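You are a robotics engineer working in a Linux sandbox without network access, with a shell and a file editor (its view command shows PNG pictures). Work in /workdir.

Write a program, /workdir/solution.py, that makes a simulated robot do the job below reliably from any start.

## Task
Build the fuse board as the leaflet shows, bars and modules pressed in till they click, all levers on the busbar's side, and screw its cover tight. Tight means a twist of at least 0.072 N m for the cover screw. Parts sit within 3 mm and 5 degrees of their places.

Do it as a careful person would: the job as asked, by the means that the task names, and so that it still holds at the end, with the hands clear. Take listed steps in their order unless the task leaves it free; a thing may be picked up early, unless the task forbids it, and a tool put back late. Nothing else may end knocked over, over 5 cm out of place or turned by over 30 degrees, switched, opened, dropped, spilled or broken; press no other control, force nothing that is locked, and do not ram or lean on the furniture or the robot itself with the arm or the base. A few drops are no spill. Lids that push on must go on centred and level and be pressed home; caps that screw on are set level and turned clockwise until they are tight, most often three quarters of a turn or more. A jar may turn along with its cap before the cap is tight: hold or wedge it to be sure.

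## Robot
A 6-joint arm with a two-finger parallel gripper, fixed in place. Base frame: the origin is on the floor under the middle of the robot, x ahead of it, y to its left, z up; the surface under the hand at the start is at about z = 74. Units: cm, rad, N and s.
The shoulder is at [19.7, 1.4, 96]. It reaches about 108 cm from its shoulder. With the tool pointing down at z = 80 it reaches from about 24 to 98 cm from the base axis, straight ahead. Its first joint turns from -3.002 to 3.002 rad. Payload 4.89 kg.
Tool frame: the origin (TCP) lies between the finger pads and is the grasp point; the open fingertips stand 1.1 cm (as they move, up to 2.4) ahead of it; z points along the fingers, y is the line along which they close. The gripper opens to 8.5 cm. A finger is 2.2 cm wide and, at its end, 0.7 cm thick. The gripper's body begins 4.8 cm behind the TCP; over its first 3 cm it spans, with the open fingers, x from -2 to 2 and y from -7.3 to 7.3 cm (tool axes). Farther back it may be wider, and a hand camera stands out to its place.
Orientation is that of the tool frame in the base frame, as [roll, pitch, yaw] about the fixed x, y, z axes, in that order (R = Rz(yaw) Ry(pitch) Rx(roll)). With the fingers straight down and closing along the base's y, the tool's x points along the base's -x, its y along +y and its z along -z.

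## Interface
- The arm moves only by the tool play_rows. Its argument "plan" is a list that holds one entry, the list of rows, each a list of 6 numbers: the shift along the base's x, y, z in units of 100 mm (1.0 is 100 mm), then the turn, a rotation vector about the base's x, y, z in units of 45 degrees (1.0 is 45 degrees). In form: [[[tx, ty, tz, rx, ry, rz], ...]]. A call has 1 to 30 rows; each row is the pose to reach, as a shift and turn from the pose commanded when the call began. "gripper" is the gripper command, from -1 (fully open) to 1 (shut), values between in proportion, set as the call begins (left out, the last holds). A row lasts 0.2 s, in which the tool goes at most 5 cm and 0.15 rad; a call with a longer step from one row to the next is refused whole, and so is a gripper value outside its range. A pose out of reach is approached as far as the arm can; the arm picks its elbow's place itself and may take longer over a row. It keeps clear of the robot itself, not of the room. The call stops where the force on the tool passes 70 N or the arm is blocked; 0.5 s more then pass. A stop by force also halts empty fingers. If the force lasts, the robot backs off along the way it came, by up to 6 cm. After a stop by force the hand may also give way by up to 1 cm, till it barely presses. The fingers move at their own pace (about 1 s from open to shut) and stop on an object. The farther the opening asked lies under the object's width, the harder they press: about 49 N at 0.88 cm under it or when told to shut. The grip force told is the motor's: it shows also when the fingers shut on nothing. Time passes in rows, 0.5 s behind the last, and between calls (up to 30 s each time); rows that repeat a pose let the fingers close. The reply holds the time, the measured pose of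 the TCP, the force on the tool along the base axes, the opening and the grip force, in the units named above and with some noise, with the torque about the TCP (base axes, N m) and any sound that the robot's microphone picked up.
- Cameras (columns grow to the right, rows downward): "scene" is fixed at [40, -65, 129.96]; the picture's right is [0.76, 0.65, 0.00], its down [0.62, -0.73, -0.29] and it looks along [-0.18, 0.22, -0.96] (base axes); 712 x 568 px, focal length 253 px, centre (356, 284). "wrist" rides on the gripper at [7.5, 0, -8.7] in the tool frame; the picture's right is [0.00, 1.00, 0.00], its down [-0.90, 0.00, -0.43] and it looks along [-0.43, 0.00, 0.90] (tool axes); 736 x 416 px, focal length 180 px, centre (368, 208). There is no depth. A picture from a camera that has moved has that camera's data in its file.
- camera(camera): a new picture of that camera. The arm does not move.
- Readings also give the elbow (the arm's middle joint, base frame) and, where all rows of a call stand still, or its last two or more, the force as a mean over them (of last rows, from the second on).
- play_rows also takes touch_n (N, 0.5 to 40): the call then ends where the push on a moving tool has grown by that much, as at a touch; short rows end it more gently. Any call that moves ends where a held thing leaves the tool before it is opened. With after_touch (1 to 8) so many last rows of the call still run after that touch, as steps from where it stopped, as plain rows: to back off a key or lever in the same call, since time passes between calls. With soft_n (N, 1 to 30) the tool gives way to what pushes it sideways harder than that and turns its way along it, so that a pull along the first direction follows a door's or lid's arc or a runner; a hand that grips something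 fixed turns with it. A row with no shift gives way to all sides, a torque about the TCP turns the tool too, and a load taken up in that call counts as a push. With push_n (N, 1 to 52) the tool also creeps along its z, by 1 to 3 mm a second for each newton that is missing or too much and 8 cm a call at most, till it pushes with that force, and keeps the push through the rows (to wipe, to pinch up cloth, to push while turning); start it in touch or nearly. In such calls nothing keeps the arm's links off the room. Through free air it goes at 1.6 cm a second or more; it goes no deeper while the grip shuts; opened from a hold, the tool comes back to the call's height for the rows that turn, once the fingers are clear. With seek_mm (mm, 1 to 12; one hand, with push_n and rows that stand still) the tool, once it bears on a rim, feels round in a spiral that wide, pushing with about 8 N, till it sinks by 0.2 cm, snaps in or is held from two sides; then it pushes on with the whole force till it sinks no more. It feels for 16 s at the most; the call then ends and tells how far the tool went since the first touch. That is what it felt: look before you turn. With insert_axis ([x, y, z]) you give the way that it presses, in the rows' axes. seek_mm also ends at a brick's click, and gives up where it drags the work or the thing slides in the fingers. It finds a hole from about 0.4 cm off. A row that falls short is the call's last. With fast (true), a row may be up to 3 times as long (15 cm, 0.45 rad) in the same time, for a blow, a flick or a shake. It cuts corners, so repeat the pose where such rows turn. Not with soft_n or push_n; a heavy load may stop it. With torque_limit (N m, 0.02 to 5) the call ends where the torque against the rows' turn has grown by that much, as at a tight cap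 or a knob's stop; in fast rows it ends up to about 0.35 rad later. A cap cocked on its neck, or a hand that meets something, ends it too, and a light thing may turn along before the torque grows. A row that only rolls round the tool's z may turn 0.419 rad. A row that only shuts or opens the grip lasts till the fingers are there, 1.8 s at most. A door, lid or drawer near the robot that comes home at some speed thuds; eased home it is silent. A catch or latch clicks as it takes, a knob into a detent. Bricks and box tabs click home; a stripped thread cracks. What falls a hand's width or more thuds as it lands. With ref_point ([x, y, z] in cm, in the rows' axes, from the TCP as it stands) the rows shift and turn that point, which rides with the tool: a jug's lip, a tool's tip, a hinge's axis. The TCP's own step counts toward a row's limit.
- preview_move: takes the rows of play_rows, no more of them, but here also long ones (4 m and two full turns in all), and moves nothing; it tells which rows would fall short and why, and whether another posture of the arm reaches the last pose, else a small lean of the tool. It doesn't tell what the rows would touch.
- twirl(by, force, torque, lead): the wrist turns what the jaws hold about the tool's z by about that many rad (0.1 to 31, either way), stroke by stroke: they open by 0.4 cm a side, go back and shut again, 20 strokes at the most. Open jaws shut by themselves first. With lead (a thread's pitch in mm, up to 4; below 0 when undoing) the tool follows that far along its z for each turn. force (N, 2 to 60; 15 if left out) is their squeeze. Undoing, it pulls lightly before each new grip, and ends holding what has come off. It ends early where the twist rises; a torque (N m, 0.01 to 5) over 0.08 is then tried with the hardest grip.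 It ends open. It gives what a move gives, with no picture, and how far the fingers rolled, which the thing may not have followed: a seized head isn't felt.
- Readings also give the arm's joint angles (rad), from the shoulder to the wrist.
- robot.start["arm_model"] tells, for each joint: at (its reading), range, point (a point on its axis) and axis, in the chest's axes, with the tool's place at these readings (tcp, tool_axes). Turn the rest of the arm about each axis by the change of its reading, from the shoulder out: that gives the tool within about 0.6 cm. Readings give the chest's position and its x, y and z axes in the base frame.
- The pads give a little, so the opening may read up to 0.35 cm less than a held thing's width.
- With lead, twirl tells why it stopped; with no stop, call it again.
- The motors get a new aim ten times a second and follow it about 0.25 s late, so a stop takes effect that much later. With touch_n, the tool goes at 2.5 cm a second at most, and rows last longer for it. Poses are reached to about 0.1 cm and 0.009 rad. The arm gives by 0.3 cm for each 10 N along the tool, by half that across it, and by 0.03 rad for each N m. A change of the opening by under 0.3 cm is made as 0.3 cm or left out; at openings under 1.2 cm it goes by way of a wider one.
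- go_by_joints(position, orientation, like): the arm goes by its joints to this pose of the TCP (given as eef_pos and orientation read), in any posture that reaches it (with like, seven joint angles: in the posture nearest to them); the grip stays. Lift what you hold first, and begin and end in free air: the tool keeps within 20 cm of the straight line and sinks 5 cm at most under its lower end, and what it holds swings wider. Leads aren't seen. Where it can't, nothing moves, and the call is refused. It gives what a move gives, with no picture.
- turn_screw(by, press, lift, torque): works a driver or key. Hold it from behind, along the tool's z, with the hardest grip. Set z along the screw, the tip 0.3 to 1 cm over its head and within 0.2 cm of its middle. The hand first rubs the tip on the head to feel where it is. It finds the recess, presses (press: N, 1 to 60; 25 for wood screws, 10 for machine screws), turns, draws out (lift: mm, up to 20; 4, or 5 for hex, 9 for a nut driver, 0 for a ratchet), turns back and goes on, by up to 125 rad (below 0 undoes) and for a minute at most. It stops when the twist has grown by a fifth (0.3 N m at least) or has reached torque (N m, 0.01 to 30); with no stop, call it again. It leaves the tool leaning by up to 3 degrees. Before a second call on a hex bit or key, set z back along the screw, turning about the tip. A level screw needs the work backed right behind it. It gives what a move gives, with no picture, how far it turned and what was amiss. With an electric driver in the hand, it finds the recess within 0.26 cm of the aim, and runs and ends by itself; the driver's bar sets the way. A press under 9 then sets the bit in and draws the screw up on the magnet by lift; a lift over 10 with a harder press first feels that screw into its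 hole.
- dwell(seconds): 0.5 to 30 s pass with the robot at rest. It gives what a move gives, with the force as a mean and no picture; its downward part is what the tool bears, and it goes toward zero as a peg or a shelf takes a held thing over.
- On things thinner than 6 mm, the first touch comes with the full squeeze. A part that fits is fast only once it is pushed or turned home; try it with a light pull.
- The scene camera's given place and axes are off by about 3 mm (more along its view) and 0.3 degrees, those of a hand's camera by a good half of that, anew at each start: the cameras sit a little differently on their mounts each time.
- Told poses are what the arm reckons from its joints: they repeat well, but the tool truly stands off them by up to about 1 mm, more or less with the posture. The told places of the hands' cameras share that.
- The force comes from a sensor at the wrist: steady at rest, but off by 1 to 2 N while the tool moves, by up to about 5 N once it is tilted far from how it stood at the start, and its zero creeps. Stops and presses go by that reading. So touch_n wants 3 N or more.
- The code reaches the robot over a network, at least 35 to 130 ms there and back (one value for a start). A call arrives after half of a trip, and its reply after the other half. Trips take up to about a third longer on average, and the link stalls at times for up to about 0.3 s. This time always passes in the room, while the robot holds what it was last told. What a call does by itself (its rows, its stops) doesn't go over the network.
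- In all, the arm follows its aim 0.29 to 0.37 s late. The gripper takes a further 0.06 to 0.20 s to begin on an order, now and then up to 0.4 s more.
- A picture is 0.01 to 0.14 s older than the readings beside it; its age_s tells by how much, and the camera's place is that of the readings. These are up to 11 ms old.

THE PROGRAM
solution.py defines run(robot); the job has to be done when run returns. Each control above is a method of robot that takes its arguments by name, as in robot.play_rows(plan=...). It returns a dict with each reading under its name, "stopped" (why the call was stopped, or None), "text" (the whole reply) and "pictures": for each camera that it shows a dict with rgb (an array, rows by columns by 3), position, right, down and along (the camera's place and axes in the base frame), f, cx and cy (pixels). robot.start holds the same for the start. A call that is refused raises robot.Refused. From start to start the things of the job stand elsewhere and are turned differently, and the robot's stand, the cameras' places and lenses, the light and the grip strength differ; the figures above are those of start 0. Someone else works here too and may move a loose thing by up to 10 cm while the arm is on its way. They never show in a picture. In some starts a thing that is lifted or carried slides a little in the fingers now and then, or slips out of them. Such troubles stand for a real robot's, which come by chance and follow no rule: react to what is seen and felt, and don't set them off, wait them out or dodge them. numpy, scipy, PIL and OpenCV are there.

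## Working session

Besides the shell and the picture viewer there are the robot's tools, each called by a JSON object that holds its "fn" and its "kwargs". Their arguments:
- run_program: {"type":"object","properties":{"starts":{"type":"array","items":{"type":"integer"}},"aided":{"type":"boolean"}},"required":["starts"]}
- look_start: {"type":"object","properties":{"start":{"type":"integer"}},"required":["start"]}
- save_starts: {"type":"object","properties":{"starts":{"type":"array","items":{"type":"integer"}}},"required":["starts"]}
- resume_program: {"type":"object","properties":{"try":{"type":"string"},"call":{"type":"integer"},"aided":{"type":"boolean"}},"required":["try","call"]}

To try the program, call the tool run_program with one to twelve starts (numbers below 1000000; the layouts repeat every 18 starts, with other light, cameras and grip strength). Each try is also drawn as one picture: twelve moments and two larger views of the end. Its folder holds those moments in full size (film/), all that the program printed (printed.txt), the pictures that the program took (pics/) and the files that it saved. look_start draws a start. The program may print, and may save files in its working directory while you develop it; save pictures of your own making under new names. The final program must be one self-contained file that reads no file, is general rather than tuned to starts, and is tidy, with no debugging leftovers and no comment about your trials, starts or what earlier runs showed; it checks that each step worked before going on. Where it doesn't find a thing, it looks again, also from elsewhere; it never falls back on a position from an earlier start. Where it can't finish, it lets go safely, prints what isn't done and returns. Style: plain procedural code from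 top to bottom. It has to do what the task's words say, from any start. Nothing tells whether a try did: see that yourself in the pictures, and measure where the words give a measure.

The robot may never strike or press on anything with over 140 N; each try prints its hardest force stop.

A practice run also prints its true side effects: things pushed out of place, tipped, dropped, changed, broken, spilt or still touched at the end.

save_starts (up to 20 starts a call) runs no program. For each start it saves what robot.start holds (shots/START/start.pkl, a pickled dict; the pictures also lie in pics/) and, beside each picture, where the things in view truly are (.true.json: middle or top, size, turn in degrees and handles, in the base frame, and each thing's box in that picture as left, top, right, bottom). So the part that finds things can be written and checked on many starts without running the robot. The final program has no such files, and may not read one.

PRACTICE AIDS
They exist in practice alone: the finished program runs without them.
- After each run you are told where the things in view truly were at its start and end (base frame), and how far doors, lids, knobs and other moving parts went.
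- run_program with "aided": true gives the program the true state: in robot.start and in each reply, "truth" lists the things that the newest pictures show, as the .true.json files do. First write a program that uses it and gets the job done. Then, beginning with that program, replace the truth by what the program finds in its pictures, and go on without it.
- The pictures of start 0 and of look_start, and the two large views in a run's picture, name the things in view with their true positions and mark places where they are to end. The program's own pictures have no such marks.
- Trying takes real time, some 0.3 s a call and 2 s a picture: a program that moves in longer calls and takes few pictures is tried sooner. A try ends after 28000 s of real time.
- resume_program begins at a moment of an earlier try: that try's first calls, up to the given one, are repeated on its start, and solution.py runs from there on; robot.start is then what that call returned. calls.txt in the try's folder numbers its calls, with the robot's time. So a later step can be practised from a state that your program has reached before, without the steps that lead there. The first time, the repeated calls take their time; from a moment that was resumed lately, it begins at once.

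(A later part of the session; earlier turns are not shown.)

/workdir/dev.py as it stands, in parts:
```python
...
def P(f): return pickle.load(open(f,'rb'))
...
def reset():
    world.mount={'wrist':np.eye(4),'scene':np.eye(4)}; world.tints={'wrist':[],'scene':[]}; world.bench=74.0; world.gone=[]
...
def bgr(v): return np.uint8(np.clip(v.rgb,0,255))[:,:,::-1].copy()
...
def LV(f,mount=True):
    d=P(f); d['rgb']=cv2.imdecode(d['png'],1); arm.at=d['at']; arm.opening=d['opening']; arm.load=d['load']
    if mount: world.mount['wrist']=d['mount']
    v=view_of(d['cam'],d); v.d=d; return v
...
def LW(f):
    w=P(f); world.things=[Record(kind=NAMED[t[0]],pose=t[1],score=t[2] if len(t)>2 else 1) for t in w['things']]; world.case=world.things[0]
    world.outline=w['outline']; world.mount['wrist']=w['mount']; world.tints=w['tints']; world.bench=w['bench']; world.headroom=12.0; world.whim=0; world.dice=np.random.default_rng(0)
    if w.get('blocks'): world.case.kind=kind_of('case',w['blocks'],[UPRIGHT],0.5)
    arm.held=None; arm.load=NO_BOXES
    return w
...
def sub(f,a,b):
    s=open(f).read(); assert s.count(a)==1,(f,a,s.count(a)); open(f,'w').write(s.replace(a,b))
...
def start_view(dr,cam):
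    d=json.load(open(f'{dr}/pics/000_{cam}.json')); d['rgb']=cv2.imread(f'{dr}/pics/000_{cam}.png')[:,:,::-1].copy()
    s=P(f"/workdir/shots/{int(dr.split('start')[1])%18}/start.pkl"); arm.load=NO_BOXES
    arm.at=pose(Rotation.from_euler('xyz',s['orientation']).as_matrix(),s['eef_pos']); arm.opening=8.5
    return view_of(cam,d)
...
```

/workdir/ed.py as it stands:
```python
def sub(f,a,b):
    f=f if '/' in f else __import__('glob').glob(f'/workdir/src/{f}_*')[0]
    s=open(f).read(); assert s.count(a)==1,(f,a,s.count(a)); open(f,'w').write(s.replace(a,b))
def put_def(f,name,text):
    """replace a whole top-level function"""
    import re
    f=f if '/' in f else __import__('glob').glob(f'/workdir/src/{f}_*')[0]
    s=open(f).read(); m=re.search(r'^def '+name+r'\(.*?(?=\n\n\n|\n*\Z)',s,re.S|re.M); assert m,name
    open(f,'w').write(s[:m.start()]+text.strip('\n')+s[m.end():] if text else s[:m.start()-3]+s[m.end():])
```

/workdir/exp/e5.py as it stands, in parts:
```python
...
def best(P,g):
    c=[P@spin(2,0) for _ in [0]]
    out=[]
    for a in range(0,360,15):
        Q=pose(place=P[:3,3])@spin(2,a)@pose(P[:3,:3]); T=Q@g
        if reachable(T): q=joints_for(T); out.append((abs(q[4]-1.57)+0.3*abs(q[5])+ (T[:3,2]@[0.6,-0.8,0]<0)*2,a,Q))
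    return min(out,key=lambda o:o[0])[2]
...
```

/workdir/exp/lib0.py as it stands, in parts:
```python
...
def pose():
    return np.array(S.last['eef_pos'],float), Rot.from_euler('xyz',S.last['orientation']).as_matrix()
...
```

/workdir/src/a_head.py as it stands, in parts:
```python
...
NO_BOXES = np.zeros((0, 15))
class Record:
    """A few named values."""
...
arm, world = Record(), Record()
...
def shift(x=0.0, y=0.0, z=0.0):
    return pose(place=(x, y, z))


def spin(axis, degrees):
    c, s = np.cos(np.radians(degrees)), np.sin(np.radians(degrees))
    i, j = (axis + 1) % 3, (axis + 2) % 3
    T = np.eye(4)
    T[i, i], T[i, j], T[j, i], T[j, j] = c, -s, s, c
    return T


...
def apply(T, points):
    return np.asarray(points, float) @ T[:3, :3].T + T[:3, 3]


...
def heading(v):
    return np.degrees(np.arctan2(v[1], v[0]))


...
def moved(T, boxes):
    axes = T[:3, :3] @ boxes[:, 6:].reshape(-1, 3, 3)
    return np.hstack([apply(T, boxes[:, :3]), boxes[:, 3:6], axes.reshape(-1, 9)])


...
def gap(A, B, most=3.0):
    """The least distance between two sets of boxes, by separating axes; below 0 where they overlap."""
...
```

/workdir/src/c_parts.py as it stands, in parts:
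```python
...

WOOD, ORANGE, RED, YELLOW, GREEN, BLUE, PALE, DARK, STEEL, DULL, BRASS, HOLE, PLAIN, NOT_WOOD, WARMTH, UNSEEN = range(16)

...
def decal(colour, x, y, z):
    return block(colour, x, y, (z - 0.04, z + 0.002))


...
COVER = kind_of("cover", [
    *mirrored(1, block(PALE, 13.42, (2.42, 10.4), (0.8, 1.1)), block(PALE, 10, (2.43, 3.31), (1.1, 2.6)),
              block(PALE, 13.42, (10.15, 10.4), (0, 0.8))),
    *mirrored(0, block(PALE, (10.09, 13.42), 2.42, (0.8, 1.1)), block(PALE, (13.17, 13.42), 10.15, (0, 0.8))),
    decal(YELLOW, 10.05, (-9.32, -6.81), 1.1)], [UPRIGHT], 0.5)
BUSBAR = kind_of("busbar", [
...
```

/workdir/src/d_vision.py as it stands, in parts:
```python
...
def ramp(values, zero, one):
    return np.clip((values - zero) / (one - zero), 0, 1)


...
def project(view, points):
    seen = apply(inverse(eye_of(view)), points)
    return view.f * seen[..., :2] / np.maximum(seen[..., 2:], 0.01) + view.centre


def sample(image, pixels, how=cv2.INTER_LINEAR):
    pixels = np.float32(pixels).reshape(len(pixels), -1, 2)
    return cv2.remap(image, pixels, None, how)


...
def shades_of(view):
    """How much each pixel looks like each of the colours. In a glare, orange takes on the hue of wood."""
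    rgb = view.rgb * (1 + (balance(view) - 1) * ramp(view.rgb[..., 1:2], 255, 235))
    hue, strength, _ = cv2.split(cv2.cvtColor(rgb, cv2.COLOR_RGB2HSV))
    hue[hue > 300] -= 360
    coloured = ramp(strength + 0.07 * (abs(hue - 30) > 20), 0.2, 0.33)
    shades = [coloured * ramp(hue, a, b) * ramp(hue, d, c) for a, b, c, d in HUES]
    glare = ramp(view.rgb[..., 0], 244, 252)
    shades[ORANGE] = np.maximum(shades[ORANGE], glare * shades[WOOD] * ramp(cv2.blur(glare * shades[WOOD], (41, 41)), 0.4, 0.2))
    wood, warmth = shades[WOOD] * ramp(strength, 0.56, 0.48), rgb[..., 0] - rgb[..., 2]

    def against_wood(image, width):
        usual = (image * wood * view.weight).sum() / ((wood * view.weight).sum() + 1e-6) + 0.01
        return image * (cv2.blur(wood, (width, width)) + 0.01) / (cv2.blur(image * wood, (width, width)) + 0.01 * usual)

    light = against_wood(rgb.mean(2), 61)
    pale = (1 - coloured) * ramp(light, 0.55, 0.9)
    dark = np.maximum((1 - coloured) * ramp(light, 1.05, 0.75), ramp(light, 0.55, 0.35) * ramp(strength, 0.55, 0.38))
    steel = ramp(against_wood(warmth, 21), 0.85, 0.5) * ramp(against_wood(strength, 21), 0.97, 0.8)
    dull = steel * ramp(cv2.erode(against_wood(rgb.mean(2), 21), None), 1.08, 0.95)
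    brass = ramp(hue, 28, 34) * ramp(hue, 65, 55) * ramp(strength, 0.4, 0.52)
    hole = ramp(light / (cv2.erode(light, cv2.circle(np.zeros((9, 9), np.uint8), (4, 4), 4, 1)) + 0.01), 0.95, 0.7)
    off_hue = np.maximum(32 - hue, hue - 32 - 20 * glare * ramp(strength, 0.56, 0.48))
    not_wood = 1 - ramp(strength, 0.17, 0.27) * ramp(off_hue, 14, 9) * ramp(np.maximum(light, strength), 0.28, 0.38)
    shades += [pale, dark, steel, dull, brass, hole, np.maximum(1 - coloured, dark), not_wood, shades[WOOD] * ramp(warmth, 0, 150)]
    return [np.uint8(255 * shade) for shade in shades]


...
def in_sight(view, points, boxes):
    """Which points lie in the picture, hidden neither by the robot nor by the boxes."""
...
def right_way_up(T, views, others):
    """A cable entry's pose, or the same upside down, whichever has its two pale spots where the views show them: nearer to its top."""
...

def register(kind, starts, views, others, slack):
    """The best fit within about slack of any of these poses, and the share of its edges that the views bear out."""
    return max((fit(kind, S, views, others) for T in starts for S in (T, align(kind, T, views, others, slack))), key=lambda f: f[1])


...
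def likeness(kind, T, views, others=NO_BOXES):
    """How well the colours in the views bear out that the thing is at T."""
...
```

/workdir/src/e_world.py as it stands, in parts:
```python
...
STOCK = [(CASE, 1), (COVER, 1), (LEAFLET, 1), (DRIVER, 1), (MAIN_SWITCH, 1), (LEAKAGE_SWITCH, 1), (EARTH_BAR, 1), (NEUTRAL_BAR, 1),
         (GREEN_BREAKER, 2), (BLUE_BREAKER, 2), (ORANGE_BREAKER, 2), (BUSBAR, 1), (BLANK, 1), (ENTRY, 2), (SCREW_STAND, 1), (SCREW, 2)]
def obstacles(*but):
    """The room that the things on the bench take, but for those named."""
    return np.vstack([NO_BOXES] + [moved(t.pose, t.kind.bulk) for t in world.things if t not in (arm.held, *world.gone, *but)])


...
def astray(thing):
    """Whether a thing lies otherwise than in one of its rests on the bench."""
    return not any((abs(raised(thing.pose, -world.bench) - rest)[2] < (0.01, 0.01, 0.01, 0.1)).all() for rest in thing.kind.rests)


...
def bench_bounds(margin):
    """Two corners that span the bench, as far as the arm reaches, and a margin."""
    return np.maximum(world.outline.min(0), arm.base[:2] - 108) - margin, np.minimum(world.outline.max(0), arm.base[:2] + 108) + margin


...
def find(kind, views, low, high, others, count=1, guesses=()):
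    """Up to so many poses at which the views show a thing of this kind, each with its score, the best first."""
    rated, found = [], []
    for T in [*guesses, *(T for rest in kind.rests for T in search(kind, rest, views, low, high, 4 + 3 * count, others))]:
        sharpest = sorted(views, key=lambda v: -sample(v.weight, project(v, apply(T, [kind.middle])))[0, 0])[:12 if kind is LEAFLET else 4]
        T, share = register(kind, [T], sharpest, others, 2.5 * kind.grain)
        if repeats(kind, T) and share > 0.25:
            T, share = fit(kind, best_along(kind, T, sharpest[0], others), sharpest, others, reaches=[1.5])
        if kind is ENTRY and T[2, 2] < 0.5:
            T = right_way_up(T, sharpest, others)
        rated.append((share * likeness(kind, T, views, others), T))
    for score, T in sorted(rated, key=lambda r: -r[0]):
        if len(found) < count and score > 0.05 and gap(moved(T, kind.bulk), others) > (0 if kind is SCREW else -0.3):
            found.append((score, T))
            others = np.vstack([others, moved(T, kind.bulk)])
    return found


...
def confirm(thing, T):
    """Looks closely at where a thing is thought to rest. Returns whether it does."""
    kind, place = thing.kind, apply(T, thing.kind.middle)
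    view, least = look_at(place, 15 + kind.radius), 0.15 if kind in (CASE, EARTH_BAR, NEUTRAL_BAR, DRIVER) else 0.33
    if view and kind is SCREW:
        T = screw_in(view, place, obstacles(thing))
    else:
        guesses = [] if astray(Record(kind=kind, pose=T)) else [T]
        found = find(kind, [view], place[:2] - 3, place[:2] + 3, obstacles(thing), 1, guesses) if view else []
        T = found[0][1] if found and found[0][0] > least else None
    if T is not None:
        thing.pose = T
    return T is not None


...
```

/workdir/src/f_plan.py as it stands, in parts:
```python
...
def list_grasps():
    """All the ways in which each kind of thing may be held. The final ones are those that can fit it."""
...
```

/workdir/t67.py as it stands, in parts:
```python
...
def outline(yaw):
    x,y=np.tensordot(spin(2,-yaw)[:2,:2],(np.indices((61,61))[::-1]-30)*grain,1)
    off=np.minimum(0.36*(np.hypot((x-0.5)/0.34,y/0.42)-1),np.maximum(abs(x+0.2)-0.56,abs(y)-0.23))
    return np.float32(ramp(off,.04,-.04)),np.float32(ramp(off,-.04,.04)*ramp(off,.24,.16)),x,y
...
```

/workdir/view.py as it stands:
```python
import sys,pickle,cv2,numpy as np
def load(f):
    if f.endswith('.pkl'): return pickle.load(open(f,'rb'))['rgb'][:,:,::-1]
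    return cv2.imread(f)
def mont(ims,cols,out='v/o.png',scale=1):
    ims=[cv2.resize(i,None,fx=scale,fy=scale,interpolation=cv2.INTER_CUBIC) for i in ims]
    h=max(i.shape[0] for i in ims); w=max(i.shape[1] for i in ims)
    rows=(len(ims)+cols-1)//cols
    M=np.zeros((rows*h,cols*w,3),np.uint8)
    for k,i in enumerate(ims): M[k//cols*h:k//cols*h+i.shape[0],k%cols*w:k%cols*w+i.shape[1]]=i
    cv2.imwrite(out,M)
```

```bash
cd /workdir && cat src/a_head.py src/b_arm.py
```

```text
"""Builds the fuse board. Lengths are in cm; poses are 4 x 4 matrices in the base frame."""
from functools import lru_cache
from itertools import takewhile

import cv2
import numpy as np
from numpy.lib.stride_tricks import sliding_window_view
from scipy.ndimage import distance_transform_edt, gaussian_filter1d
from scipy.spatial.transform import Rotation

UP = np.array([0.0, 0.0, 1.0])
AXES = np.eye(3)
NO_BOXES = np.zeros((0, 15))


class Record:
    """A few named values."""

    def __init__(self, **values):
        self.__dict__.update(values)


class Trouble(Exception):
    """A step did not work out."""


arm, world = Record(), Record()


# ---------------------------------------------------------------- geometry

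def pose(turn=AXES, place=(0, 0, 0)):
    T = np.eye(4)
    T[:3, :3], T[:3, 3] = turn, place
    return T


def shift(x=0.0, y=0.0, z=0.0):
    return pose(place=(x, y, z))


def spin(axis, degrees):
    c, s = np.cos(np.radians(degrees)), np.sin(np.radians(degrees))
    i, j = (axis + 1) % 3, (axis + 2) % 3
    T = np.eye(4)
    T[i, i], T[i, j], T[j, i], T[j, j] = c, -s, s, c
    return T


def inverse(T):
    return pose(T[:3, :3].T, -T[:3, :3].T @ T[:3, 3])


def apply(T, points):
    return np.asarray(points, float) @ T[:3, :3].T + T[:3, 3]


def unit(v):
    return np.asarray(v, float) / np.linalg.norm(v)


def rotation_vector(R):
    return Rotation.from_matrix(R).as_rotvec()


def rotation_matrix(v):
    return Rotation.from_rotvec(v).as_matrix()


def degrees_between(A, B):
    return np.degrees(np.linalg.norm(rotation_vector(A[:3, :3] @ B[:3, :3].T)))


def distance(A, B):
    return np.linalg.norm(A[:3, 3] - B[:3, 3])


def raised(T, height):
    return shift(z=height) @ T


def swung(T, centre, degrees):
    """T turned about the upright line through the centre."""
    return pose(place=centre) @ spin(2, degrees) @ pose(place=-centre) @ T


def heading(v):
    return np.degrees(np.arctan2(v[1], v[0]))


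def solids(bounds, T=np.eye(4)):
    """Boxes given by their two corners, as rows of centre, half size and axes, placed at T."""
    bounds = np.asarray(bounds, float).reshape(-1, 2, 3)
    axes = np.tile(T[:3, :3].ravel(), (len(bounds), 1))
    return np.hstack([apply(T, bounds.mean(1)), abs(bounds[:, 1] - bounds[:, 0]) / 2, axes])


def moved(T, boxes):
    axes = T[:3, :3] @ boxes[:, 6:].reshape(-1, 3, 3)
    return np.hstack([apply(T, boxes[:, :3]), boxes[:, 3:6], axes.reshape(-1, 9)])


def extent(boxes):
    """Half size of each box along the base axes."""
    return (abs(boxes[:, 6:].reshape(-1, 3, 3)) * boxes[:, None, 3:6]).sum(2)


def corners_of(boxes):
    signs = np.indices((2, 2, 2)).reshape(3, -1).T * 2 - 1
    return boxes[:, None, :3] + signs * boxes[:, None, 3:6] @ boxes[:, 6:].reshape(-1, 3, 3).transpose(0, 2, 1)


def lowest(boxes):
    return (boxes[:, 2] - extent(boxes)[:, 2]).min()


def gap(A, B, most=3.0):
    """The least distance between two sets of boxes, by separating axes; below 0 where they overlap."""
    if not len(A) or not len(B):
        return most
    apart = abs(A[:, None, :3] - B[None, :, :3]) - extent(A)[:, None] - extent(B)[None]
    i, j = np.nonzero(apart.max(2) < most)
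    if not len(i):
        return most
    a, b = A[i, 6:].reshape(-1, 3, 3), B[j, 6:].reshape(-1, 3, 3)
    ea, eb = a.transpose(0, 2, 1), b.transpose(0, 2, 1)
    axes = np.concatenate([ea, eb, np.cross(ea[:, :, None], eb[:, None]).reshape(-1, 9, 3)], 1)
    length = np.linalg.norm(axes, axis=2)
    room = abs(axes @ (A[i, :3] - B[j, :3])[:, :, None]) - abs(axes @ a) @ A[i, 3:6, None] - abs(axes @ b) @ B[j, 3:6, None]
    room = np.where(length > 0.05, room[:, :, 0] / np.maximum(length, 0.05), -np.inf)
    return min(most, room.max(1).min())


def first_hit(starts, ways, boxes, skin=0.0):
    """For each ray, after how many lengths of its way it enters a box, and which box that is."""
    if not len(boxes):
        return np.full(len(ways), np.inf), np.zeros(len(ways), int)
    axes = boxes[:, 6:].reshape(-1, 3, 3).transpose(0, 2, 1)
    start = (axes @ np.atleast_2d(starts).T - axes @ boxes[:, :3, None]).astype(np.float32)
    pace = 1 / ((axes @ ways.T).astype(np.float32) + np.float32(1e-9))
    middle, spread = -start * pace, (boxes[:, 3:6, None] + skin).astype(np.float32) * abs(pace)
    enter, leave = (middle - spread).max(1), (middle + spread).min(1)
    enter[(enter >= leave) | (leave <= 0)] = np.inf
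    return enter.min(0), enter.argmin(0)

# ---------------------------------------------------------------- the arm and its hand

UPPER_ARM, FOREARM, WRIST_SIDE, WRIST_OUT, TOOL_LENGTH = 42.5, 39.2, 13.4, 10.0, 24.2
JOINT_LOW = np.array([-1.84, -1.6, 0.22, -1.1, 0.22, -2.98])
JOINT_HIGH = np.array([2.9, 1.9, 2.75, 4.7, 2.45, 2.98])
FLIP = np.diag([-1.0, 1.0, -1.0])
FULL_OPENING, NEARLY_SHUT = 8.52, 0.35
PAD = 1.1
SPRING = 0.03
CAMERA = np.array([7.5, 0.0, -8.7])


def joints_for(T):
    """The six joint angles that put the tool at T (one pose or many), the elbow up; the arm is straight where T is too far."""
    x, y, z = np.moveaxis(T[..., :3, 3] - TOOL_LENGTH * T[..., :3, 2] - arm.base, -1, 0)
    out = np.sqrt(np.maximum(x ** 2 + y ** 2 - WRIST_SIDE ** 2, 1.0))
    q1 = np.arctan2(y, x) - np.arctan2(WRIST_SIDE, out)
    R = np.moveaxis(T[..., :3, :3] @ FLIP, (-2, -1), (0, 1))
    ahead, aside = np.cos(q1) * R[0] + np.sin(q1) * R[1], np.cos(q1) * R[1] - np.sin(q1) * R[0]
    pitch, roll, q6 = np.arctan2(ahead[2], R[2, 2]), -np.arcsin(np.clip(aside[2], -1, 1)), -np.arctan2(aside[0], aside[1])
    out, high = out - WRIST_OUT * np.cos(pitch), z + WRIST_OUT * np.sin(pitch)
    q3 = np.arccos(np.clip((out ** 2 + high ** 2 - UPPER_ARM ** 2 - FOREARM ** 2) / (2 * UPPER_ARM * FOREARM), -1, 1))
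    q2 = np.arctan2(out, high) - np.arctan2(FOREARM * np.sin(q3), UPPER_ARM + FOREARM * np.cos(q3))
    return np.stack([q1, q2, q3, q2 + q3 - pitch, np.pi / 2 - roll, q6], -1)


def links_at(q):
    """Frames of the forearm's end, of the wrist's middle and of the tool at these joint angles."""
    d = np.degrees(q)
    forearm = (pose(place=arm.base) @ spin(2, d[0]) @ spin(1, d[1]) @ shift(z=UPPER_ARM)
               @ spin(1, d[2]) @ shift(z=FOREARM))
    wrist = forearm @ spin(1, -d[3]) @ shift(y=WRIST_SIDE)
    return forearm, wrist, wrist @ shift(x=WRIST_OUT) @ spin(0, 90 - d[4]) @ pose(FLIP) @ spin(2, d[5]) @ shift(z=TOOL_LENGTH)


def reachable(T):
    q = joints_for(T)
    return ((q > JOINT_LOW) & (q < JOINT_HIGH)).all(-1)


def strain(T):
    """Grows as the joints near their limits or a posture at which the arm has fallen short, and as the tool leans."""
    q = joints_for(T)
    barred = sum(abs(q - posture).max(-1) < 0.4 for posture in arm.barred)
    return np.exp(-3 * np.minimum(q - JOINT_LOW, JOINT_HIGH - q)).sum(-1) + 5 * barred + 1 + T[..., 2, 2]


def fingertip(opening):
    """How far the fingertips stand ahead of the TCP."""
    return np.sqrt(5.715 ** 2 - ((opening - 1.1) / 2) ** 2) - 3.255


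def pads(opening):
    y, z = opening / 2, fingertip(opening)
    return solids([[(-PAD, s * y, z - 3.75), (PAD, s * (y + 0.7), z)] for s in (-1, 1)])


@lru_cache(maxsize=200)
def hand(opening):
    """The gripper's outline in the tool frame."""
    y, z = opening / 2, fingertip(opening)
    bounds = [[(-2, -4.2, -10.3), (2, 4.2, -7)], [(-2, -2.5, -7), (2, 2.5, -4.8)],
              [(-5.7, -1.8, -13.2), (-3, 1.8, -8.4)], [(3, -0.8, -13.6), (7.5, 0.8, -11)]]
    parts = [pads(opening), solids([(-1.75, -1.8, -3.4), (1.75, 1.8, -0.1)], pose(place=CAMERA) @ spin(1, -25.5))]
    parts += [solids([(-3.9, -1.6, -29), (3.9, 1.6, -10.2)], spin(2, a)) for a in (0, 45, 90, 135)]
    for s in (-1, 1):
        bounds += [[(-0.8, s * y, z - 3.9), (0.8, s * (y + 1.25), z - 0.6)]]
        knuckle, elbow = (y + 2.2, z - 5.0), (5.9 + 0.6 * min(opening / 4, 1), -7.0 - 0.31 * opening)
        for start, end, half_x, half in (((1.3, -7.8), (y + 0.75, z - 4.3), 2.0, 0.6), (knuckle, elbow, 1.3, 0.85),
                                         ((y + 0.8, z - 4.7), knuckle, 1.3, 0.7), ((3.1, -8.4), elbow, 1.0, 0.85)):
            way = np.subtract(end, start) * (s, 1)
            along = shift(0, s * start[0], start[1]) @ spin(0, heading(way))
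            parts.append(solids([(-half_x, -half, -half), (half_x, np.linalg.norm(way) + half, half)], along))
    return np.vstack(parts + [solids(bounds)])


def arm_outline(T):
    forearm, wrist, _ = links_at(joints_for(T))
    return np.vstack([solids([(-4, -5.5, -FOREARM), (4, 7, 4)], forearm), solids([(-5.5, -7, -4), (14, 4, 4)], wrist)])


def tool_down(place, camera_heading):
    """The tool pointing straight down, with its camera on the side given in degrees."""
    return pose(place=place) @ spin(2, camera_heading + 180) @ pose(FLIP)


def note(reply):
    arm.reply = reply
    arm.at = pose(Rotation.from_euler("xyz", reply["orientation"]).as_matrix(), reply["eef_pos"])
    arm.opening = reply["gripper_width"]
    arm.force = np.array(reply.get("mean force", reply["contact_force"]))
    arm.heard += " ".join(line for line in reply["text"].splitlines() if line.startswith("heard"))


def play(poses, **options):
    """Moves the tool through the poses, one to a row. Returns whether it got to the last one."""
    for first in range(0, len(poses), 30):
        part = poses[first:first + 30]
        rows = [np.r_[(T[:3, 3] - arm.aim[:3, 3]) / 10, rotation_vector(T[:3, :3] @ arm.aim[:3, :3].T) / (np.pi / 4)].tolist()
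                for T in part]
        try:
            note(arm.robot.play_rows(plan=[rows], **options))
        except arm.robot.Refused as refusal:
            raise Trouble(f"a move was refused: {refusal}")
        if arm.reply["stopped"] or "out of reach" in arm.reply["text"]:
            arm.aim = arm.at
            if arm.held and "left the tool" in str(arm.reply["stopped"]):
                arm.slipped = True
                check_hold()
            return False
        arm.aim = part[-1]
    return True


def line(A, B, step=4.0):
    way, turn = B[:3, 3] - A[:3, 3], rotation_vector(B[:3, :3] @ A[:3, :3].T)
    count = max(1, int(np.ceil(max(np.linalg.norm(way) / step, np.linalg.norm(turn) / 0.12))))
    return [pose(rotation_matrix(turn * k / count) @ A[:3, :3], A[:3, 3] + way * k / count) for k in range(1, count + 1)]


def glide(T, step=4.0):
    return play(line(arm.aim, T, step) + [T])


def settle(T):
    """Brings the tool to T in free air. The arm moves in steps of 1 mm and half a degree; a greater miss is taken out."""
    for _ in range(3):
        glide(T, 1.0)
        if abs(arm.at - T)[:3, 3].max() < 0.085 and np.degrees(abs(rotation_vector(arm.at[:3, :3] @ T[:3, :3].T))).max() < 0.35:
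            return
        arm.aim = arm.at


def feel(T, newtons=5.0, step=0.4):
    """Moves slowly to T. Returns whether the tool touched something on its way."""
    start = arm.aim[:3, 3]
    if play(line(arm.aim, T, step), touch_n=newtons):
        return False
    if "row's line" in arm.reply["text"]:
        way = unit(T[:3, 3] - start)
        arm.aim = pose(T[:3, :3], start + way * (way @ (arm.at[:3, 3] - start)))
    return True


def set_opening(opening, rows=1):
    play([arm.aim] * rows, gripper=float(np.clip(1 - 2 * opening / FULL_OPENING, -1, 1)))


def grasping_outline():
    """The hand with what it holds, in the tool frame."""
    return np.vstack([hand(arm.opening), arm.load])


def above(T, outline, level):
    """T raised till the outline, given in the tool frame, and the wrist are over the level."""
    return raised(T, max(0.0, level - min(lowest(moved(T, outline)), lowest(arm_outline(T)))))


def hover(T):
    """T raised till the hand and its load pass over everything."""
    return above(T, grasping_outline(), free_level())


def drawn_in(T):
    """T moved towards the robot till the arm reaches it and keeps off the leaflet."""
    leaflet = np.vstack([NO_BOXES] + [moved(t.pose, t.kind.bulk) for t in world.things if t.kind is LEAFLET])
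    for _ in range(20):
        if joints_for(T)[2] > JOINT_LOW[2] and gap(np.vstack([moved(T, grasping_outline()), arm_outline(T)]), leaflet) >= 3:
            break
        T = shift(*1.5 * unit((arm.base - T[:3, 3]) * (1, 1, 0))) @ T
    return T


def route(A, B):
    """Poses from A up over everything, across by the joints, and down to B."""
    outline, level = grasping_outline(), free_level()
    first, last = above(A, outline, level), above(B, outline, level)
    start, end = joints_for(first), joints_for(last)
    count = int(np.ceil(abs(end - start).max() / 0.1))
    corners = [drawn_in(above(links_at(start + (end - start) * k / count)[2], outline, level)) for k in range(1, count)]
    poses = []
    for corner in [first, first] + corners + [last, last, B]:
        poses += line(poses[-1] if poses else A, corner)
    return poses


def travel(T):
    """Takes the tool and its load to T by way of free air."""
    if not play(route(arm.aim, T)):
        arm.barred += [joints_for(T)]
        raise Trouble("the arm was stopped on its way: " + str(arm.reply["stopped"] or "out of reach"))
```

```bash
cd /workdir && cat > e1.py <<'EOF'
from ed import *
sub('c',"WOOD, ORANGE, RED, YELLOW, GREEN, BLUE, PALE, DARK, STEEL, DULL, BRASS, HOLE, PLAIN, NOT_WOOD, WARMTH, UNSEEN = range(16)",
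 "WOOD, ORANGE, RED, YELLOW, GREEN, BLUE, PALE, DARK, STEEL, DULL, BRASS, HOLE, PLAIN, NOT_WOOD, WARMTH, LABEL, UNSEEN = range(17)")
sub('c',"decal(YELLOW, 10.05, (-9.32, -6.81), 1.1)","decal(LABEL, 10.05, (-9.32, -6.81), 1.1)")
sub('d','In a glare, orange takes on the hue of wood."""','In a glare, orange takes on the hue of wood, and the label pales."""')
sub('d',"""    shades += [pale, dark, steel, dull, brass, hole, np.maximum(1 - coloured, dark), not_wood, shades[WOOD] * ramp(warmth, 0, 150)]
""","""    label = np.minimum(shades[YELLOW] + pale * ramp(view.rgb[..., 1], 200, 240), 1)
    shades += [pale, dark, steel, dull, brass, hole, np.maximum(1 - coloured, dark), not_wood, shades[WOOD] * ramp(warmth, 0, 150), label]
""")
sub('d','''def register(kind,''','''def label_side(T, views, others, guesses):
    """The cover's pose, or the same turned round, whichever has its label where the views show more yellow. A near tie goes to the guess."""
    turned, boxes, leads = T @ spin(2, 180), np.vstack([moved(T, COVER.boxes), others]), [0]
    here, there = (apply(S, [(x, -8, 1.15) for x in range(-9, 10)]) for S in (T, turned))
    for view in views:
        yellow, both = view.rgb[..., 1] - view.rgb[..., 2], in_sight(view, here, boxes) & in_sight(view, there, boxes)
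        leads += list((sample(yellow, project(view, here)) - sample(yellow, project(view, there)))[both, 0])
    return T if np.mean(leads) + sum(guess[:3, 0] @ T[:3, 0] for guess in guesses) >= 0 else turned


def register(kind,''')
f='/workdir/src/e_world.py'
sub(f,"""            T = right_way_up(T, sharpest, others)
""","""            T = right_way_up(T, sharpest, others)
        if kind is COVER:
            T = label_side(T, views, others, guesses)
""")
sub(f,"""        guesses = [] if astray(Record(kind=kind, pose=T)) else [T]
        found = find(kind, [view], place[:2] - 3, place[:2] + 3, obstacles(thing), 1, guesses) if view else []
""","""        guesses, reach = [] if astray(Record(kind=kind, pose=T)) else [T], max(3, 0.6 * kind.radius)
        found = find(kind, [view], place[:2] - reach, place[:2] + reach, obstacles(thing), 1, guesses) if view else []
""")
EOF
python e1.py && sed -i "s/if w.get('blocks'): world.case.kind=kind_of('case',w\['blocks'\],\[UPRIGHT\],0.5)/if w.get('blocks'): world.case.kind=kind_of('case',[(UNSEEN if c==15 and not any(k==16 for k,_ in w['blocks']) else c,b) for c,b in w['blocks']],[UPRIGHT],0.5)/" dev.py && grep -n "w.get('blocks')" dev.py && python - <<'EOF'
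from dev import *
print({k.name:round(k.radius,1) for k,_ in STOCK})
EOF
cat > t141.py <<'EOF'
from dev import *
import dev,os
list_grasps()
for dr in sorted(sum((glob.glob(p) for p in sys.argv[1:]),[])):
    st=sorted(glob.glob(dr+'/state_0*'))
    if not st: continue
    reset(); w=LW(st[0]); arm.base=w['base']; ref=[t for t in world.things if t.kind is COVER]; vs=[start_view(dr,'scene')] if os.path.exists(dr+'/pics/000_scene.png') else []
    for f in sorted(glob.glob(dr+'/view_*'))[:20]:
        d=P(f)
        if len(d['things'])>3: break
        if d['position'][2]-74>32.5: vs.append(LV(f,False))
    world.views=vs; world.things=[world.case]
    r=find(COVER,vs,*bench_bounds(3),obstacles(),2)
    print(dr[5:],[(round(float(s),2),T[:2,3].round(1).tolist(),round(heading(T[:3,0]))) for s,T in r],[(round(float(t.score),2),t.pose[:2,3].round(1).tolist(),round(heading(t.pose[:3,0]))) for t in ref],flush=True)
EOF
(python t141.py 'runs/056_*' 'runs/041*' 'runs/043*' > o1.txt 2>&1 &  python t141.py 'runs/055_*' 'runs/042*' > o2.txt 2>&1; wait); cat o1.txt o2.txt
```

```text
39:    if w.get('blocks'): world.case.kind=kind_of('case',[(UNSEEN if c==15 and not any(k==16 for k,_ in w['blocks']) else c,b) for c,b in w['blocks']],[UPRIGHT],0.5)
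{'case': np.float64(19.1), 'cover': np.float64(17.0), 'leaflet': np.float64(26.7), 'screwdriver': np.float64(10.6), 'main switch': np.float64(5.9), 'earth leakage switch': np.float64(5.9), 'earth bar': np.float64(4.2), 'neutral bar': np.float64(4.2), 'green lever breaker': np.float64(5.7), 'blue lever breaker': np.float64(5.7), 'orange lever breaker': np.float64(5.7), 'busbar': np.float64(7.6), 'blanking module': np.float64(4.2), 'cable entry': np.float64(2.9), 'screw stand': np.float64(4.1), 'screw': np.float64(0.9)}
041_start72 [(0.8, [85.8, -29.1], -132)] [(0.82, [85.8, -29.1], -132)]
041_start73 [(0.73, [87.2, -13.1], -135)] [(0.66, [87.2, -13.1], -135)]
041_start74 [(0.78, [96.1, -17.0], 54), (0.06, [66.0, -77.8], -57)] [(0.74, [96.1, -17.0], 54)]
041_start75 [(0.22, [97.8, -23.4], -125)] [(0.25, [96.4, -26.6], -125)]
041_start76 [(0.79, [91.8, -19.6], -137)] [(0.8, [91.8, -19.6], -137)]
041_start77 [(0.52, [84.2, -29.0], 37)] [(0.51, [84.2, -29.0], 37)]
041_start78 [(0.64, [88.1, -27.6], 157)] []
041_start79 [(0.3, [89.1, -8.0], 39)] [(0.23, [89.2, -8.0], 39)]
041_start80 [(0.82, [95.1, -20.2], 125)] [(0.79, [95.1, -20.2], 125)]
041_start81 [(0.77, [85.0, -21.9], -129)] [(0.62, [85.0, -21.8], -129)]
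041_start82 [(0.58, [88.6, -28.7], -149)] [(0.57, [88.6, -28.7], -149)]
041_start83 [(0.75, [93.2, -17.3], -143)] [(0.73, [93.2, -17.3], -143)]
043_start102 [(0.42, [89.5, -27.0], 134)] [(0.18, [89.5, -27.0], 134)]
043_start103 [(0.62, [108.6, 9.0], -140)] [(0.43, [108.6, 9.0], -140)]
043_start104 [(0.68, [87.6, -13.4], -128)] [(0.73, [87.6, -13.4], -128)]
043_start105 [(0.72, [84.5, -18.1], -43)] [(0.57, [84.4, -18.0], -43)]
056_start180 [(0.55, [85.8, -29.2], -132)] [(0.54, [85.8, -29.2], -132)]
056_start181 [(0.76, [87.2, -13.1], -135)] [(0.77, [87.2, -13.1], -135)]
056_start182 [(0.58, [95.9, -16.8], 54)] [(0.59, [95.9, -16.8], 54)]
056_start183 [(0.6, [98.4, -24.1], -125)] [(0.6, [98.4, -24.1], -125)]
056_start184 [(0.58, [91.8, -19.7], -138)] [(0.57, [91.8, -19.7], -138)]
056_start185 [(0.43, [84.2, -28.9], 37)] [(0.23, [84.2, -28.9], 37)]
056_start186 [(0.65, [88.1, -27.6], 157)] [(0.61, [88.1, -27.6], 157)]
056_start187 [(0.61, [89.3, -7.9], 38)] [(0.61, [89.3, -7.9], 38)]
056_start188 [(0.44, [94.9, -20.3], 125)] []
056_start189 [(0.52, [84.9, -21.8], -129), (0.06, [22.8, -65.4], 62)] [(0.51, [84.9, -21.8], -129)]
042_start100 [(0.67, [88.7, -28.9], -149)] [(0.68, [88.7, -28.9], -149)]
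042_start101 [(0.81, [93.4, -17.3], -143)] [(0.79, [93.4, -17.3], -143)]
042_start90 [(0.66, [85.9, -29.3], -132)] [(0.66, [85.9, -29.3], -132)]
042_start91 [(0.69, [87.3, -13.1], -135)] [(0.67, [87.3, -13.1], -135)]
042_start92 [(0.28, [95.9, -16.8], 54)] [(0.15, [96.0, -17.0], 54)]
042_start93 [] []
042_start94 [(0.54, [91.8, -19.7], -138)] [(0.54, [91.8, -19.7], -138)]
042_start95 [(0.67, [84.2, -29.0], 37), (0.07, [7.3, -90.5], 135)] [(0.67, [84.2, -29.0], 37)]
042_start96 [(0.47, [88.1, -27.4], 158)] [(0.44, [88.1, -27.4], 158)]
042_start97 [(0.8, [89.3, -7.7], 38)] [(0.81, [89.3, -7.7], 38)]
042_start98 [(0.64, [95.1, -20.3], 125)] [(0.61, [95.1, -20.3], 125)]
042_start99 [(0.68, [84.9, -21.6], -129), (0.05, [23.0, -64.8], 62)] [(0.73, [84.9, -21.6], -129)]
055_start170 [(0.56, [95.2, -20.1], 125)] [(0.52, [95.2, -20.1], 125)]
055_start171 [(0.73, [84.9, -21.7], -129), (0.07, [29.9, -56.4], -129)] [(0.79, [84.9, -21.7], -129)]
055_start172 [(0.5, [88.6, -28.8], -149)] [(0.51, [88.6, -28.8], -149)]
055_start173 [(0.58, [93.4, -17.2], -143)] [(0.58, [93.4, -17.2], -142)]
055_start174 [(0.57, [89.8, -27.1], 134)] [(0.56, [89.8, -27.1], 134)]
055_start175 [(0.49, [108.5, 9.2], -139)] [(0.52, [108.4, 9.1], -139)]
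055_start176 [(0.8, [87.6, -13.4], -127)] [(0.8, [87.6, -13.4], -127)]
055_start177 [(0.47, [84.3, -18.1], -43)] [(0.48, [84.3, -18.1], -43)]
055_start178 [(0.46, [81.0, -21.4], -128)] [(0.49, [81.0, -21.4], -128)]
055_start179 [(0.74, [78.2, -24.9], 44)] [(0.74, [78.2, -24.9], 44)]
```

```bash
cd /workdir && cat > t142.py <<'EOF'
from dev import *
import dev,os
list_grasps()
ims=[]
for dr in ('runs/042_start93','runs/041_start75','runs/056_start183'):
    st=sorted(glob.glob(dr+'/state_0*'))
    reset(); w=LW(st[0]); arm.base=w['base']; vs=[start_view(dr,'scene')] if os.path.exists(dr+'/pics/000_scene.png') else []
    for f in sorted(glob.glob(dr+'/view_*'))[:20]:
        d=P(f)
        if len(d['things'])>3: break
        if d['position'][2]-74>32.5: vs.append(LV(f,False))
    T=shift(98.4,-24.1,74)@spin(2,-125); world.things=[world.case]
    out=[]
    for v in vs:
        s=in_sight(v,apply(T,COVER.points),NO_BOXES).mean()
        if s>0.3: S,sh=register(COVER,[T],[v],NO_BOXES,1); out.append((round(s,2),round(float(sh),2),round(float(likeness(COVER,S,[v])),2))); best=v if s>=max(o[0] for o in out)-0.01 else best
    print(dr,len(vs),[(float(a),b,c) for a,b,c in out], 'gap',gap(moved(T,COVER.bulk),obstacles()))
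    ims.append(np.hstack([cv2.resize(x,None,fx=0.6,fy=0.6) for x in (bgr(best),np.dstack([best.shades[PALE],best.shades[LABEL],best.shades[YELLOW]]))]))
cv2.imwrite('v/a.png',np.vstack(ims))
EOF
python t142.py
```

```text
runs/042_start93 9 [(0.99, 0.79, 0.6), (0.59, 0.69, 0.79), (0.89, 0.76, 0.95), (0.97, 0.77, 0.85), (0.77, 0.49, 0.27), (0.52, 0.63, 0.96)] gap 3.0
runs/041_start75 11 [(0.5, 0.66, 0.9), (1.0, 0.76, 0.83), (0.53, 0.57, 0.83), (0.97, 0.64, 0.73), (0.88, 0.71, 0.96), (0.97, 0.73, 0.88), (0.51, 0.65, 0.92), (0.75, 0.49, 0.36)] gap 3.0
runs/056_start183 10 [(1.0, 0.86, 0.79), (0.57, 0.54, 0.8), (0.99, 0.62, 0.67), (0.83, 0.41, 0.26), (0.88, 0.64, 0.94), (0.97, 0.7, 0.91), (0.53, 0.57, 0.9)] gap 3.0Traceback (most recent call last):
  File "/workdir/t142.py", line 19, in <module>
    cv2.imwrite('v/a.png',np.vstack(ims))
                          ~~~~~~~~~^^^^^
    return _nx.concatenate(arrs, 0, dtype=dtype, casting=casting)
           ~~~~~~~~~~~~~~~^^^^^^^^^^^^^^^^^^^^^^^^^^^^^^^^^^^^^^^
ValueError: all the input array dimensions except for the concatenation axis must match exactly, but along dimension 1, the array at index 0 has size 884 and the array at index 2 has size 854
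```

View /workdir/v/a.png

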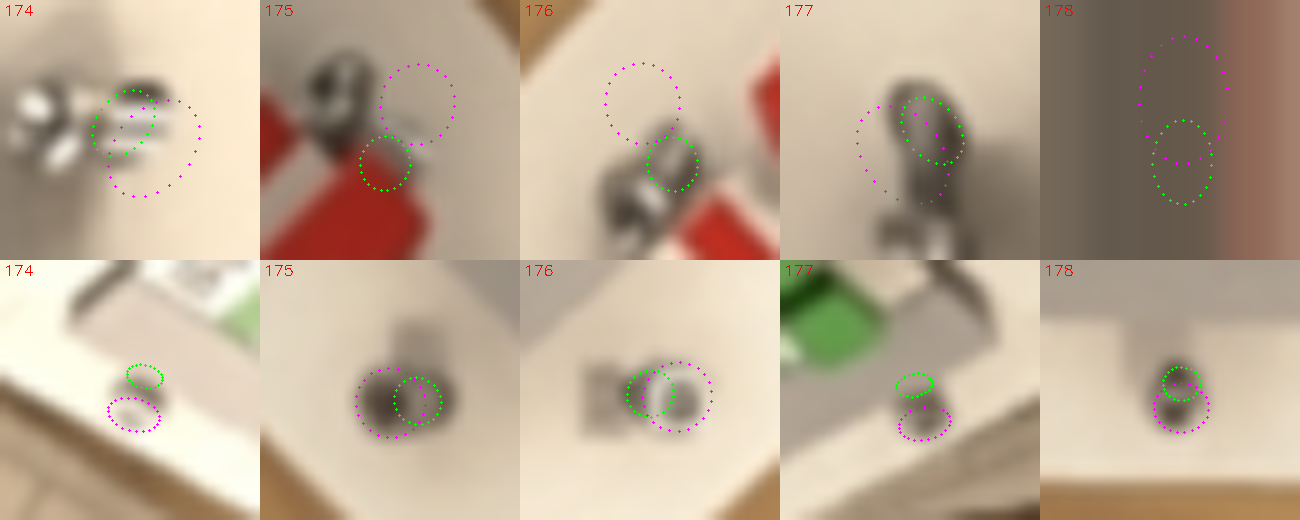

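```bash
cd /workdir && python - <<'EOF'
from dev import *
for dr in sorted(glob.glob('runs/04[12]_*')+glob.glob('runs/05[56]_*')):
    st=sorted(glob.glob(dr+'/state_0*'))
    if not st: continue
    reset(); w=LW(st[0]); n=int(dr.split('start')[1])
    if n%18 in (3,13): print(dr, world.outline.round().tolist(), cv2.pointPolygonTest(world.outline,(98.4,-24.1) if n%18==3 else (108.5,9.2),True))
EOF
./lg 056_start181 0 99999 170 | grep -n "screw" | head -40
```

```text
runs/041_start75 [[98.0, -3.0], [94.0, 9.0], [91.0, 9.0], [22.0, -60.0], [10.0, -73.0], [10.0, -76.0], [32.0, -98.0], [39.0, -105.0], [44.0, -105.0], [52.0, -102.0], [54.0, -101.0], [72.0, -90.0], [75.0, -88.0], [77.0, -86.0], [89.0, -60.0], [98.0, -5.0]] -3.487244933452416
runs/042_start93 [[77.0, -83.0], [67.0, -25.0], [63.0, -21.0], [61.0, -21.0], [10.0, -71.0], [9.0, -73.0], [9.0, -75.0], [39.0, -106.0], [42.0, -106.0], [52.0, -102.0], [60.0, -98.0], [65.0, -95.0], [71.0, -91.0], [75.0, -88.0], [77.0, -86.0]] -31.084809483726815
runs/055_start175 [[11.0, -35.0], [60.0, -85.0], [145.0, -1.0], [96.0, 49.0]] 19.450594776304982
runs/056_start183 [[8.0, -74.0], [58.0, -124.0], [142.0, -39.0], [93.0, 11.0]] 20.711675329912225
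1: 40 confirm screw True view 18 [61.19 -7.5 74.42] yaw -124.0 up [-0.99 0. 0.17] 
2: 42 confirm screw True view 19 [88.44 10.69 74.42] yaw 68.0 up [-0.99 0. 0.17] 
261:1024 confirm screw True view 158 [61.16 -7.47 74.42] yaw -124.0 up [-0.99 0. 0.17] 
262:1024 plan screw last False w 0.8 back [-0.99 -0. 0.17] open 2.4/2.4 to [ 32.7 -55.52 74.42] yaw -120.0 up [-0.99 0. 0.17] q [-1.3 0.6 1.8 2.4 1.6 0.8]
263:1027 refit screw True 0.58 view 159 moved [0. 0.] 0.0 
265:1036 pick screw w 0.92 grip 38.2
268:1049 confirm screw True view 161 [ 32.67 -55.58 74.42] yaw -120.0 up [-0.99 0. 0.17] 
269:1049 plan screw last True w 0.8 back [-0.28 -0. 0.96] open 2.4/1.4 to [ 49.11 -29.56 82.7 ] yaw 24.8 up [0. 0. 1.] q [-1. 0.3 2.2 2.5 1.3 -1.5]
270:1052 refit screw True 0.58 view 162 moved [0. 0.] 0.0 
272:1061 pick screw w 0.88 grip 38.6
277:1071 seat TROUBLE the screw slipped
281:1086 set_screw DONE screw t 2210 real 1969 cpu 193 mem 515
283:1097 confirm screw True view 168 [88.49 10.64 74.42] yaw 64.0 up [-0.99 0. 0.17] 
284:1097 plan screw last False w 0.8 back [-0.99 -0. 0.17] open 2.4/2.4 to [ 32.7 -55.52 74.42] yaw -120.0 up [-0.99 0. 0.17] q [-1.3 0.6 1.8 2.4 1.6 0.8]
285:1100 refit screw True 0.43 view 169 moved [0. 0.] 0.0 
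287:1109 pick screw w 0.88 grip 37.1
290:1122 confirm screw True view 171 [ 32.67 -55.64 74.42] yaw -116.0 up [-0.99 0. 0.17] 
291:1122 plan screw last True w 0.8 back [-0.28 -0. 0.96] open 2.4/1.4 to [ 68.23 -43.03 82.7 ] yaw -155.2 up [0. 0. 1.] q [-0.7 0.9 1.1 1.8 1.8 2. ]
292:1125 refit screw True 0.43 view 172 moved [0. 0.] 0.0 
294:1134 pick screw w 0.88 grip 37.3
298:1141 seat screw h -0.31 off [-0.07 -0.02]
302:1156 set_screw DONE screw t 2375 real 2078 cpu 200 mem 515
305:1169 confirm screwdriver True view 179 [70.36 -8.18 74.54] yaw 43.5 up [-1. 0. 0.05] 
306:1169 plan screwdriver last False w 3.26 back [-1. 0. 0.] open 4.9/4.9 to [83.67 0.97 74.54] yaw -105.0 up [-1. 0. 0.05] q [-0.3 0.9 1.3 2.2 1.6 1.5]
307:1172 refit screwdriver True 0.61 view 180 moved [ 0.06 -0.06] 0.0 
308:1179 pick screwdriver w 3.35 grip 43.9
311:1192 confirm screwdriver True view 182 [83.58 0.94 74.54] yaw -105.2 up [-1. 0. 0.05] 
312:1192 plan screwdriver last True w 3.26 back [-0.52 0. 0.86] open 4.9/4.9 to [ 62.56 -30.75 84.7 ] yaw -35.0 up [0. 0. 1.] q [-0.7 0.2 1.9 2.6 1.5 -0.1]
313:1195 refit screwdriver True 0.45 view 183 moved [ 0.12 -0.03] 0.2 
314:1202 pick screwdriver w 3.35 grip 45.7
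328:1241 screw turned 5.655 twist -0.05 tip [11.49 -0.32 8.09] None real 2319
330:1244 screw turned 0.052 twist 0.01 tip [11.53 -0.06 7. ] the twist has grown real 2349
332:1250 drive TROUBLE the screwdriver found no screw in the hole
333:1250 tighten TROUBLE the screwdriver found no screw in the hole
342:1278 set_screw DONE screw t 2770 real 2408 cpu 212 mem 515
347:1291 set_screw DONE screw t 2798 real 2425 cpu 213 mem 515
348:1293 confirm screwdriver True view 188 [83.56 0.82 74.54] yaw -106.5 up [-1. 0. 0.05] 
349:1293 plan screwdriver last True w 3.26 back [-0.52 0. 0.86] open 4.9/4.9 to [ 62.57 -30.75 84.7 ] yaw -35.1 up [0. 0. 1.] q [-0.7 0.2 1.9 2.6 1.5 -0.1]
350:1296 refit screwdriver True 0.47 view 189 moved [ 0.06 -0.02] 0.0 
351:1303 pick screwdriver w 3.35 grip 41.3
```

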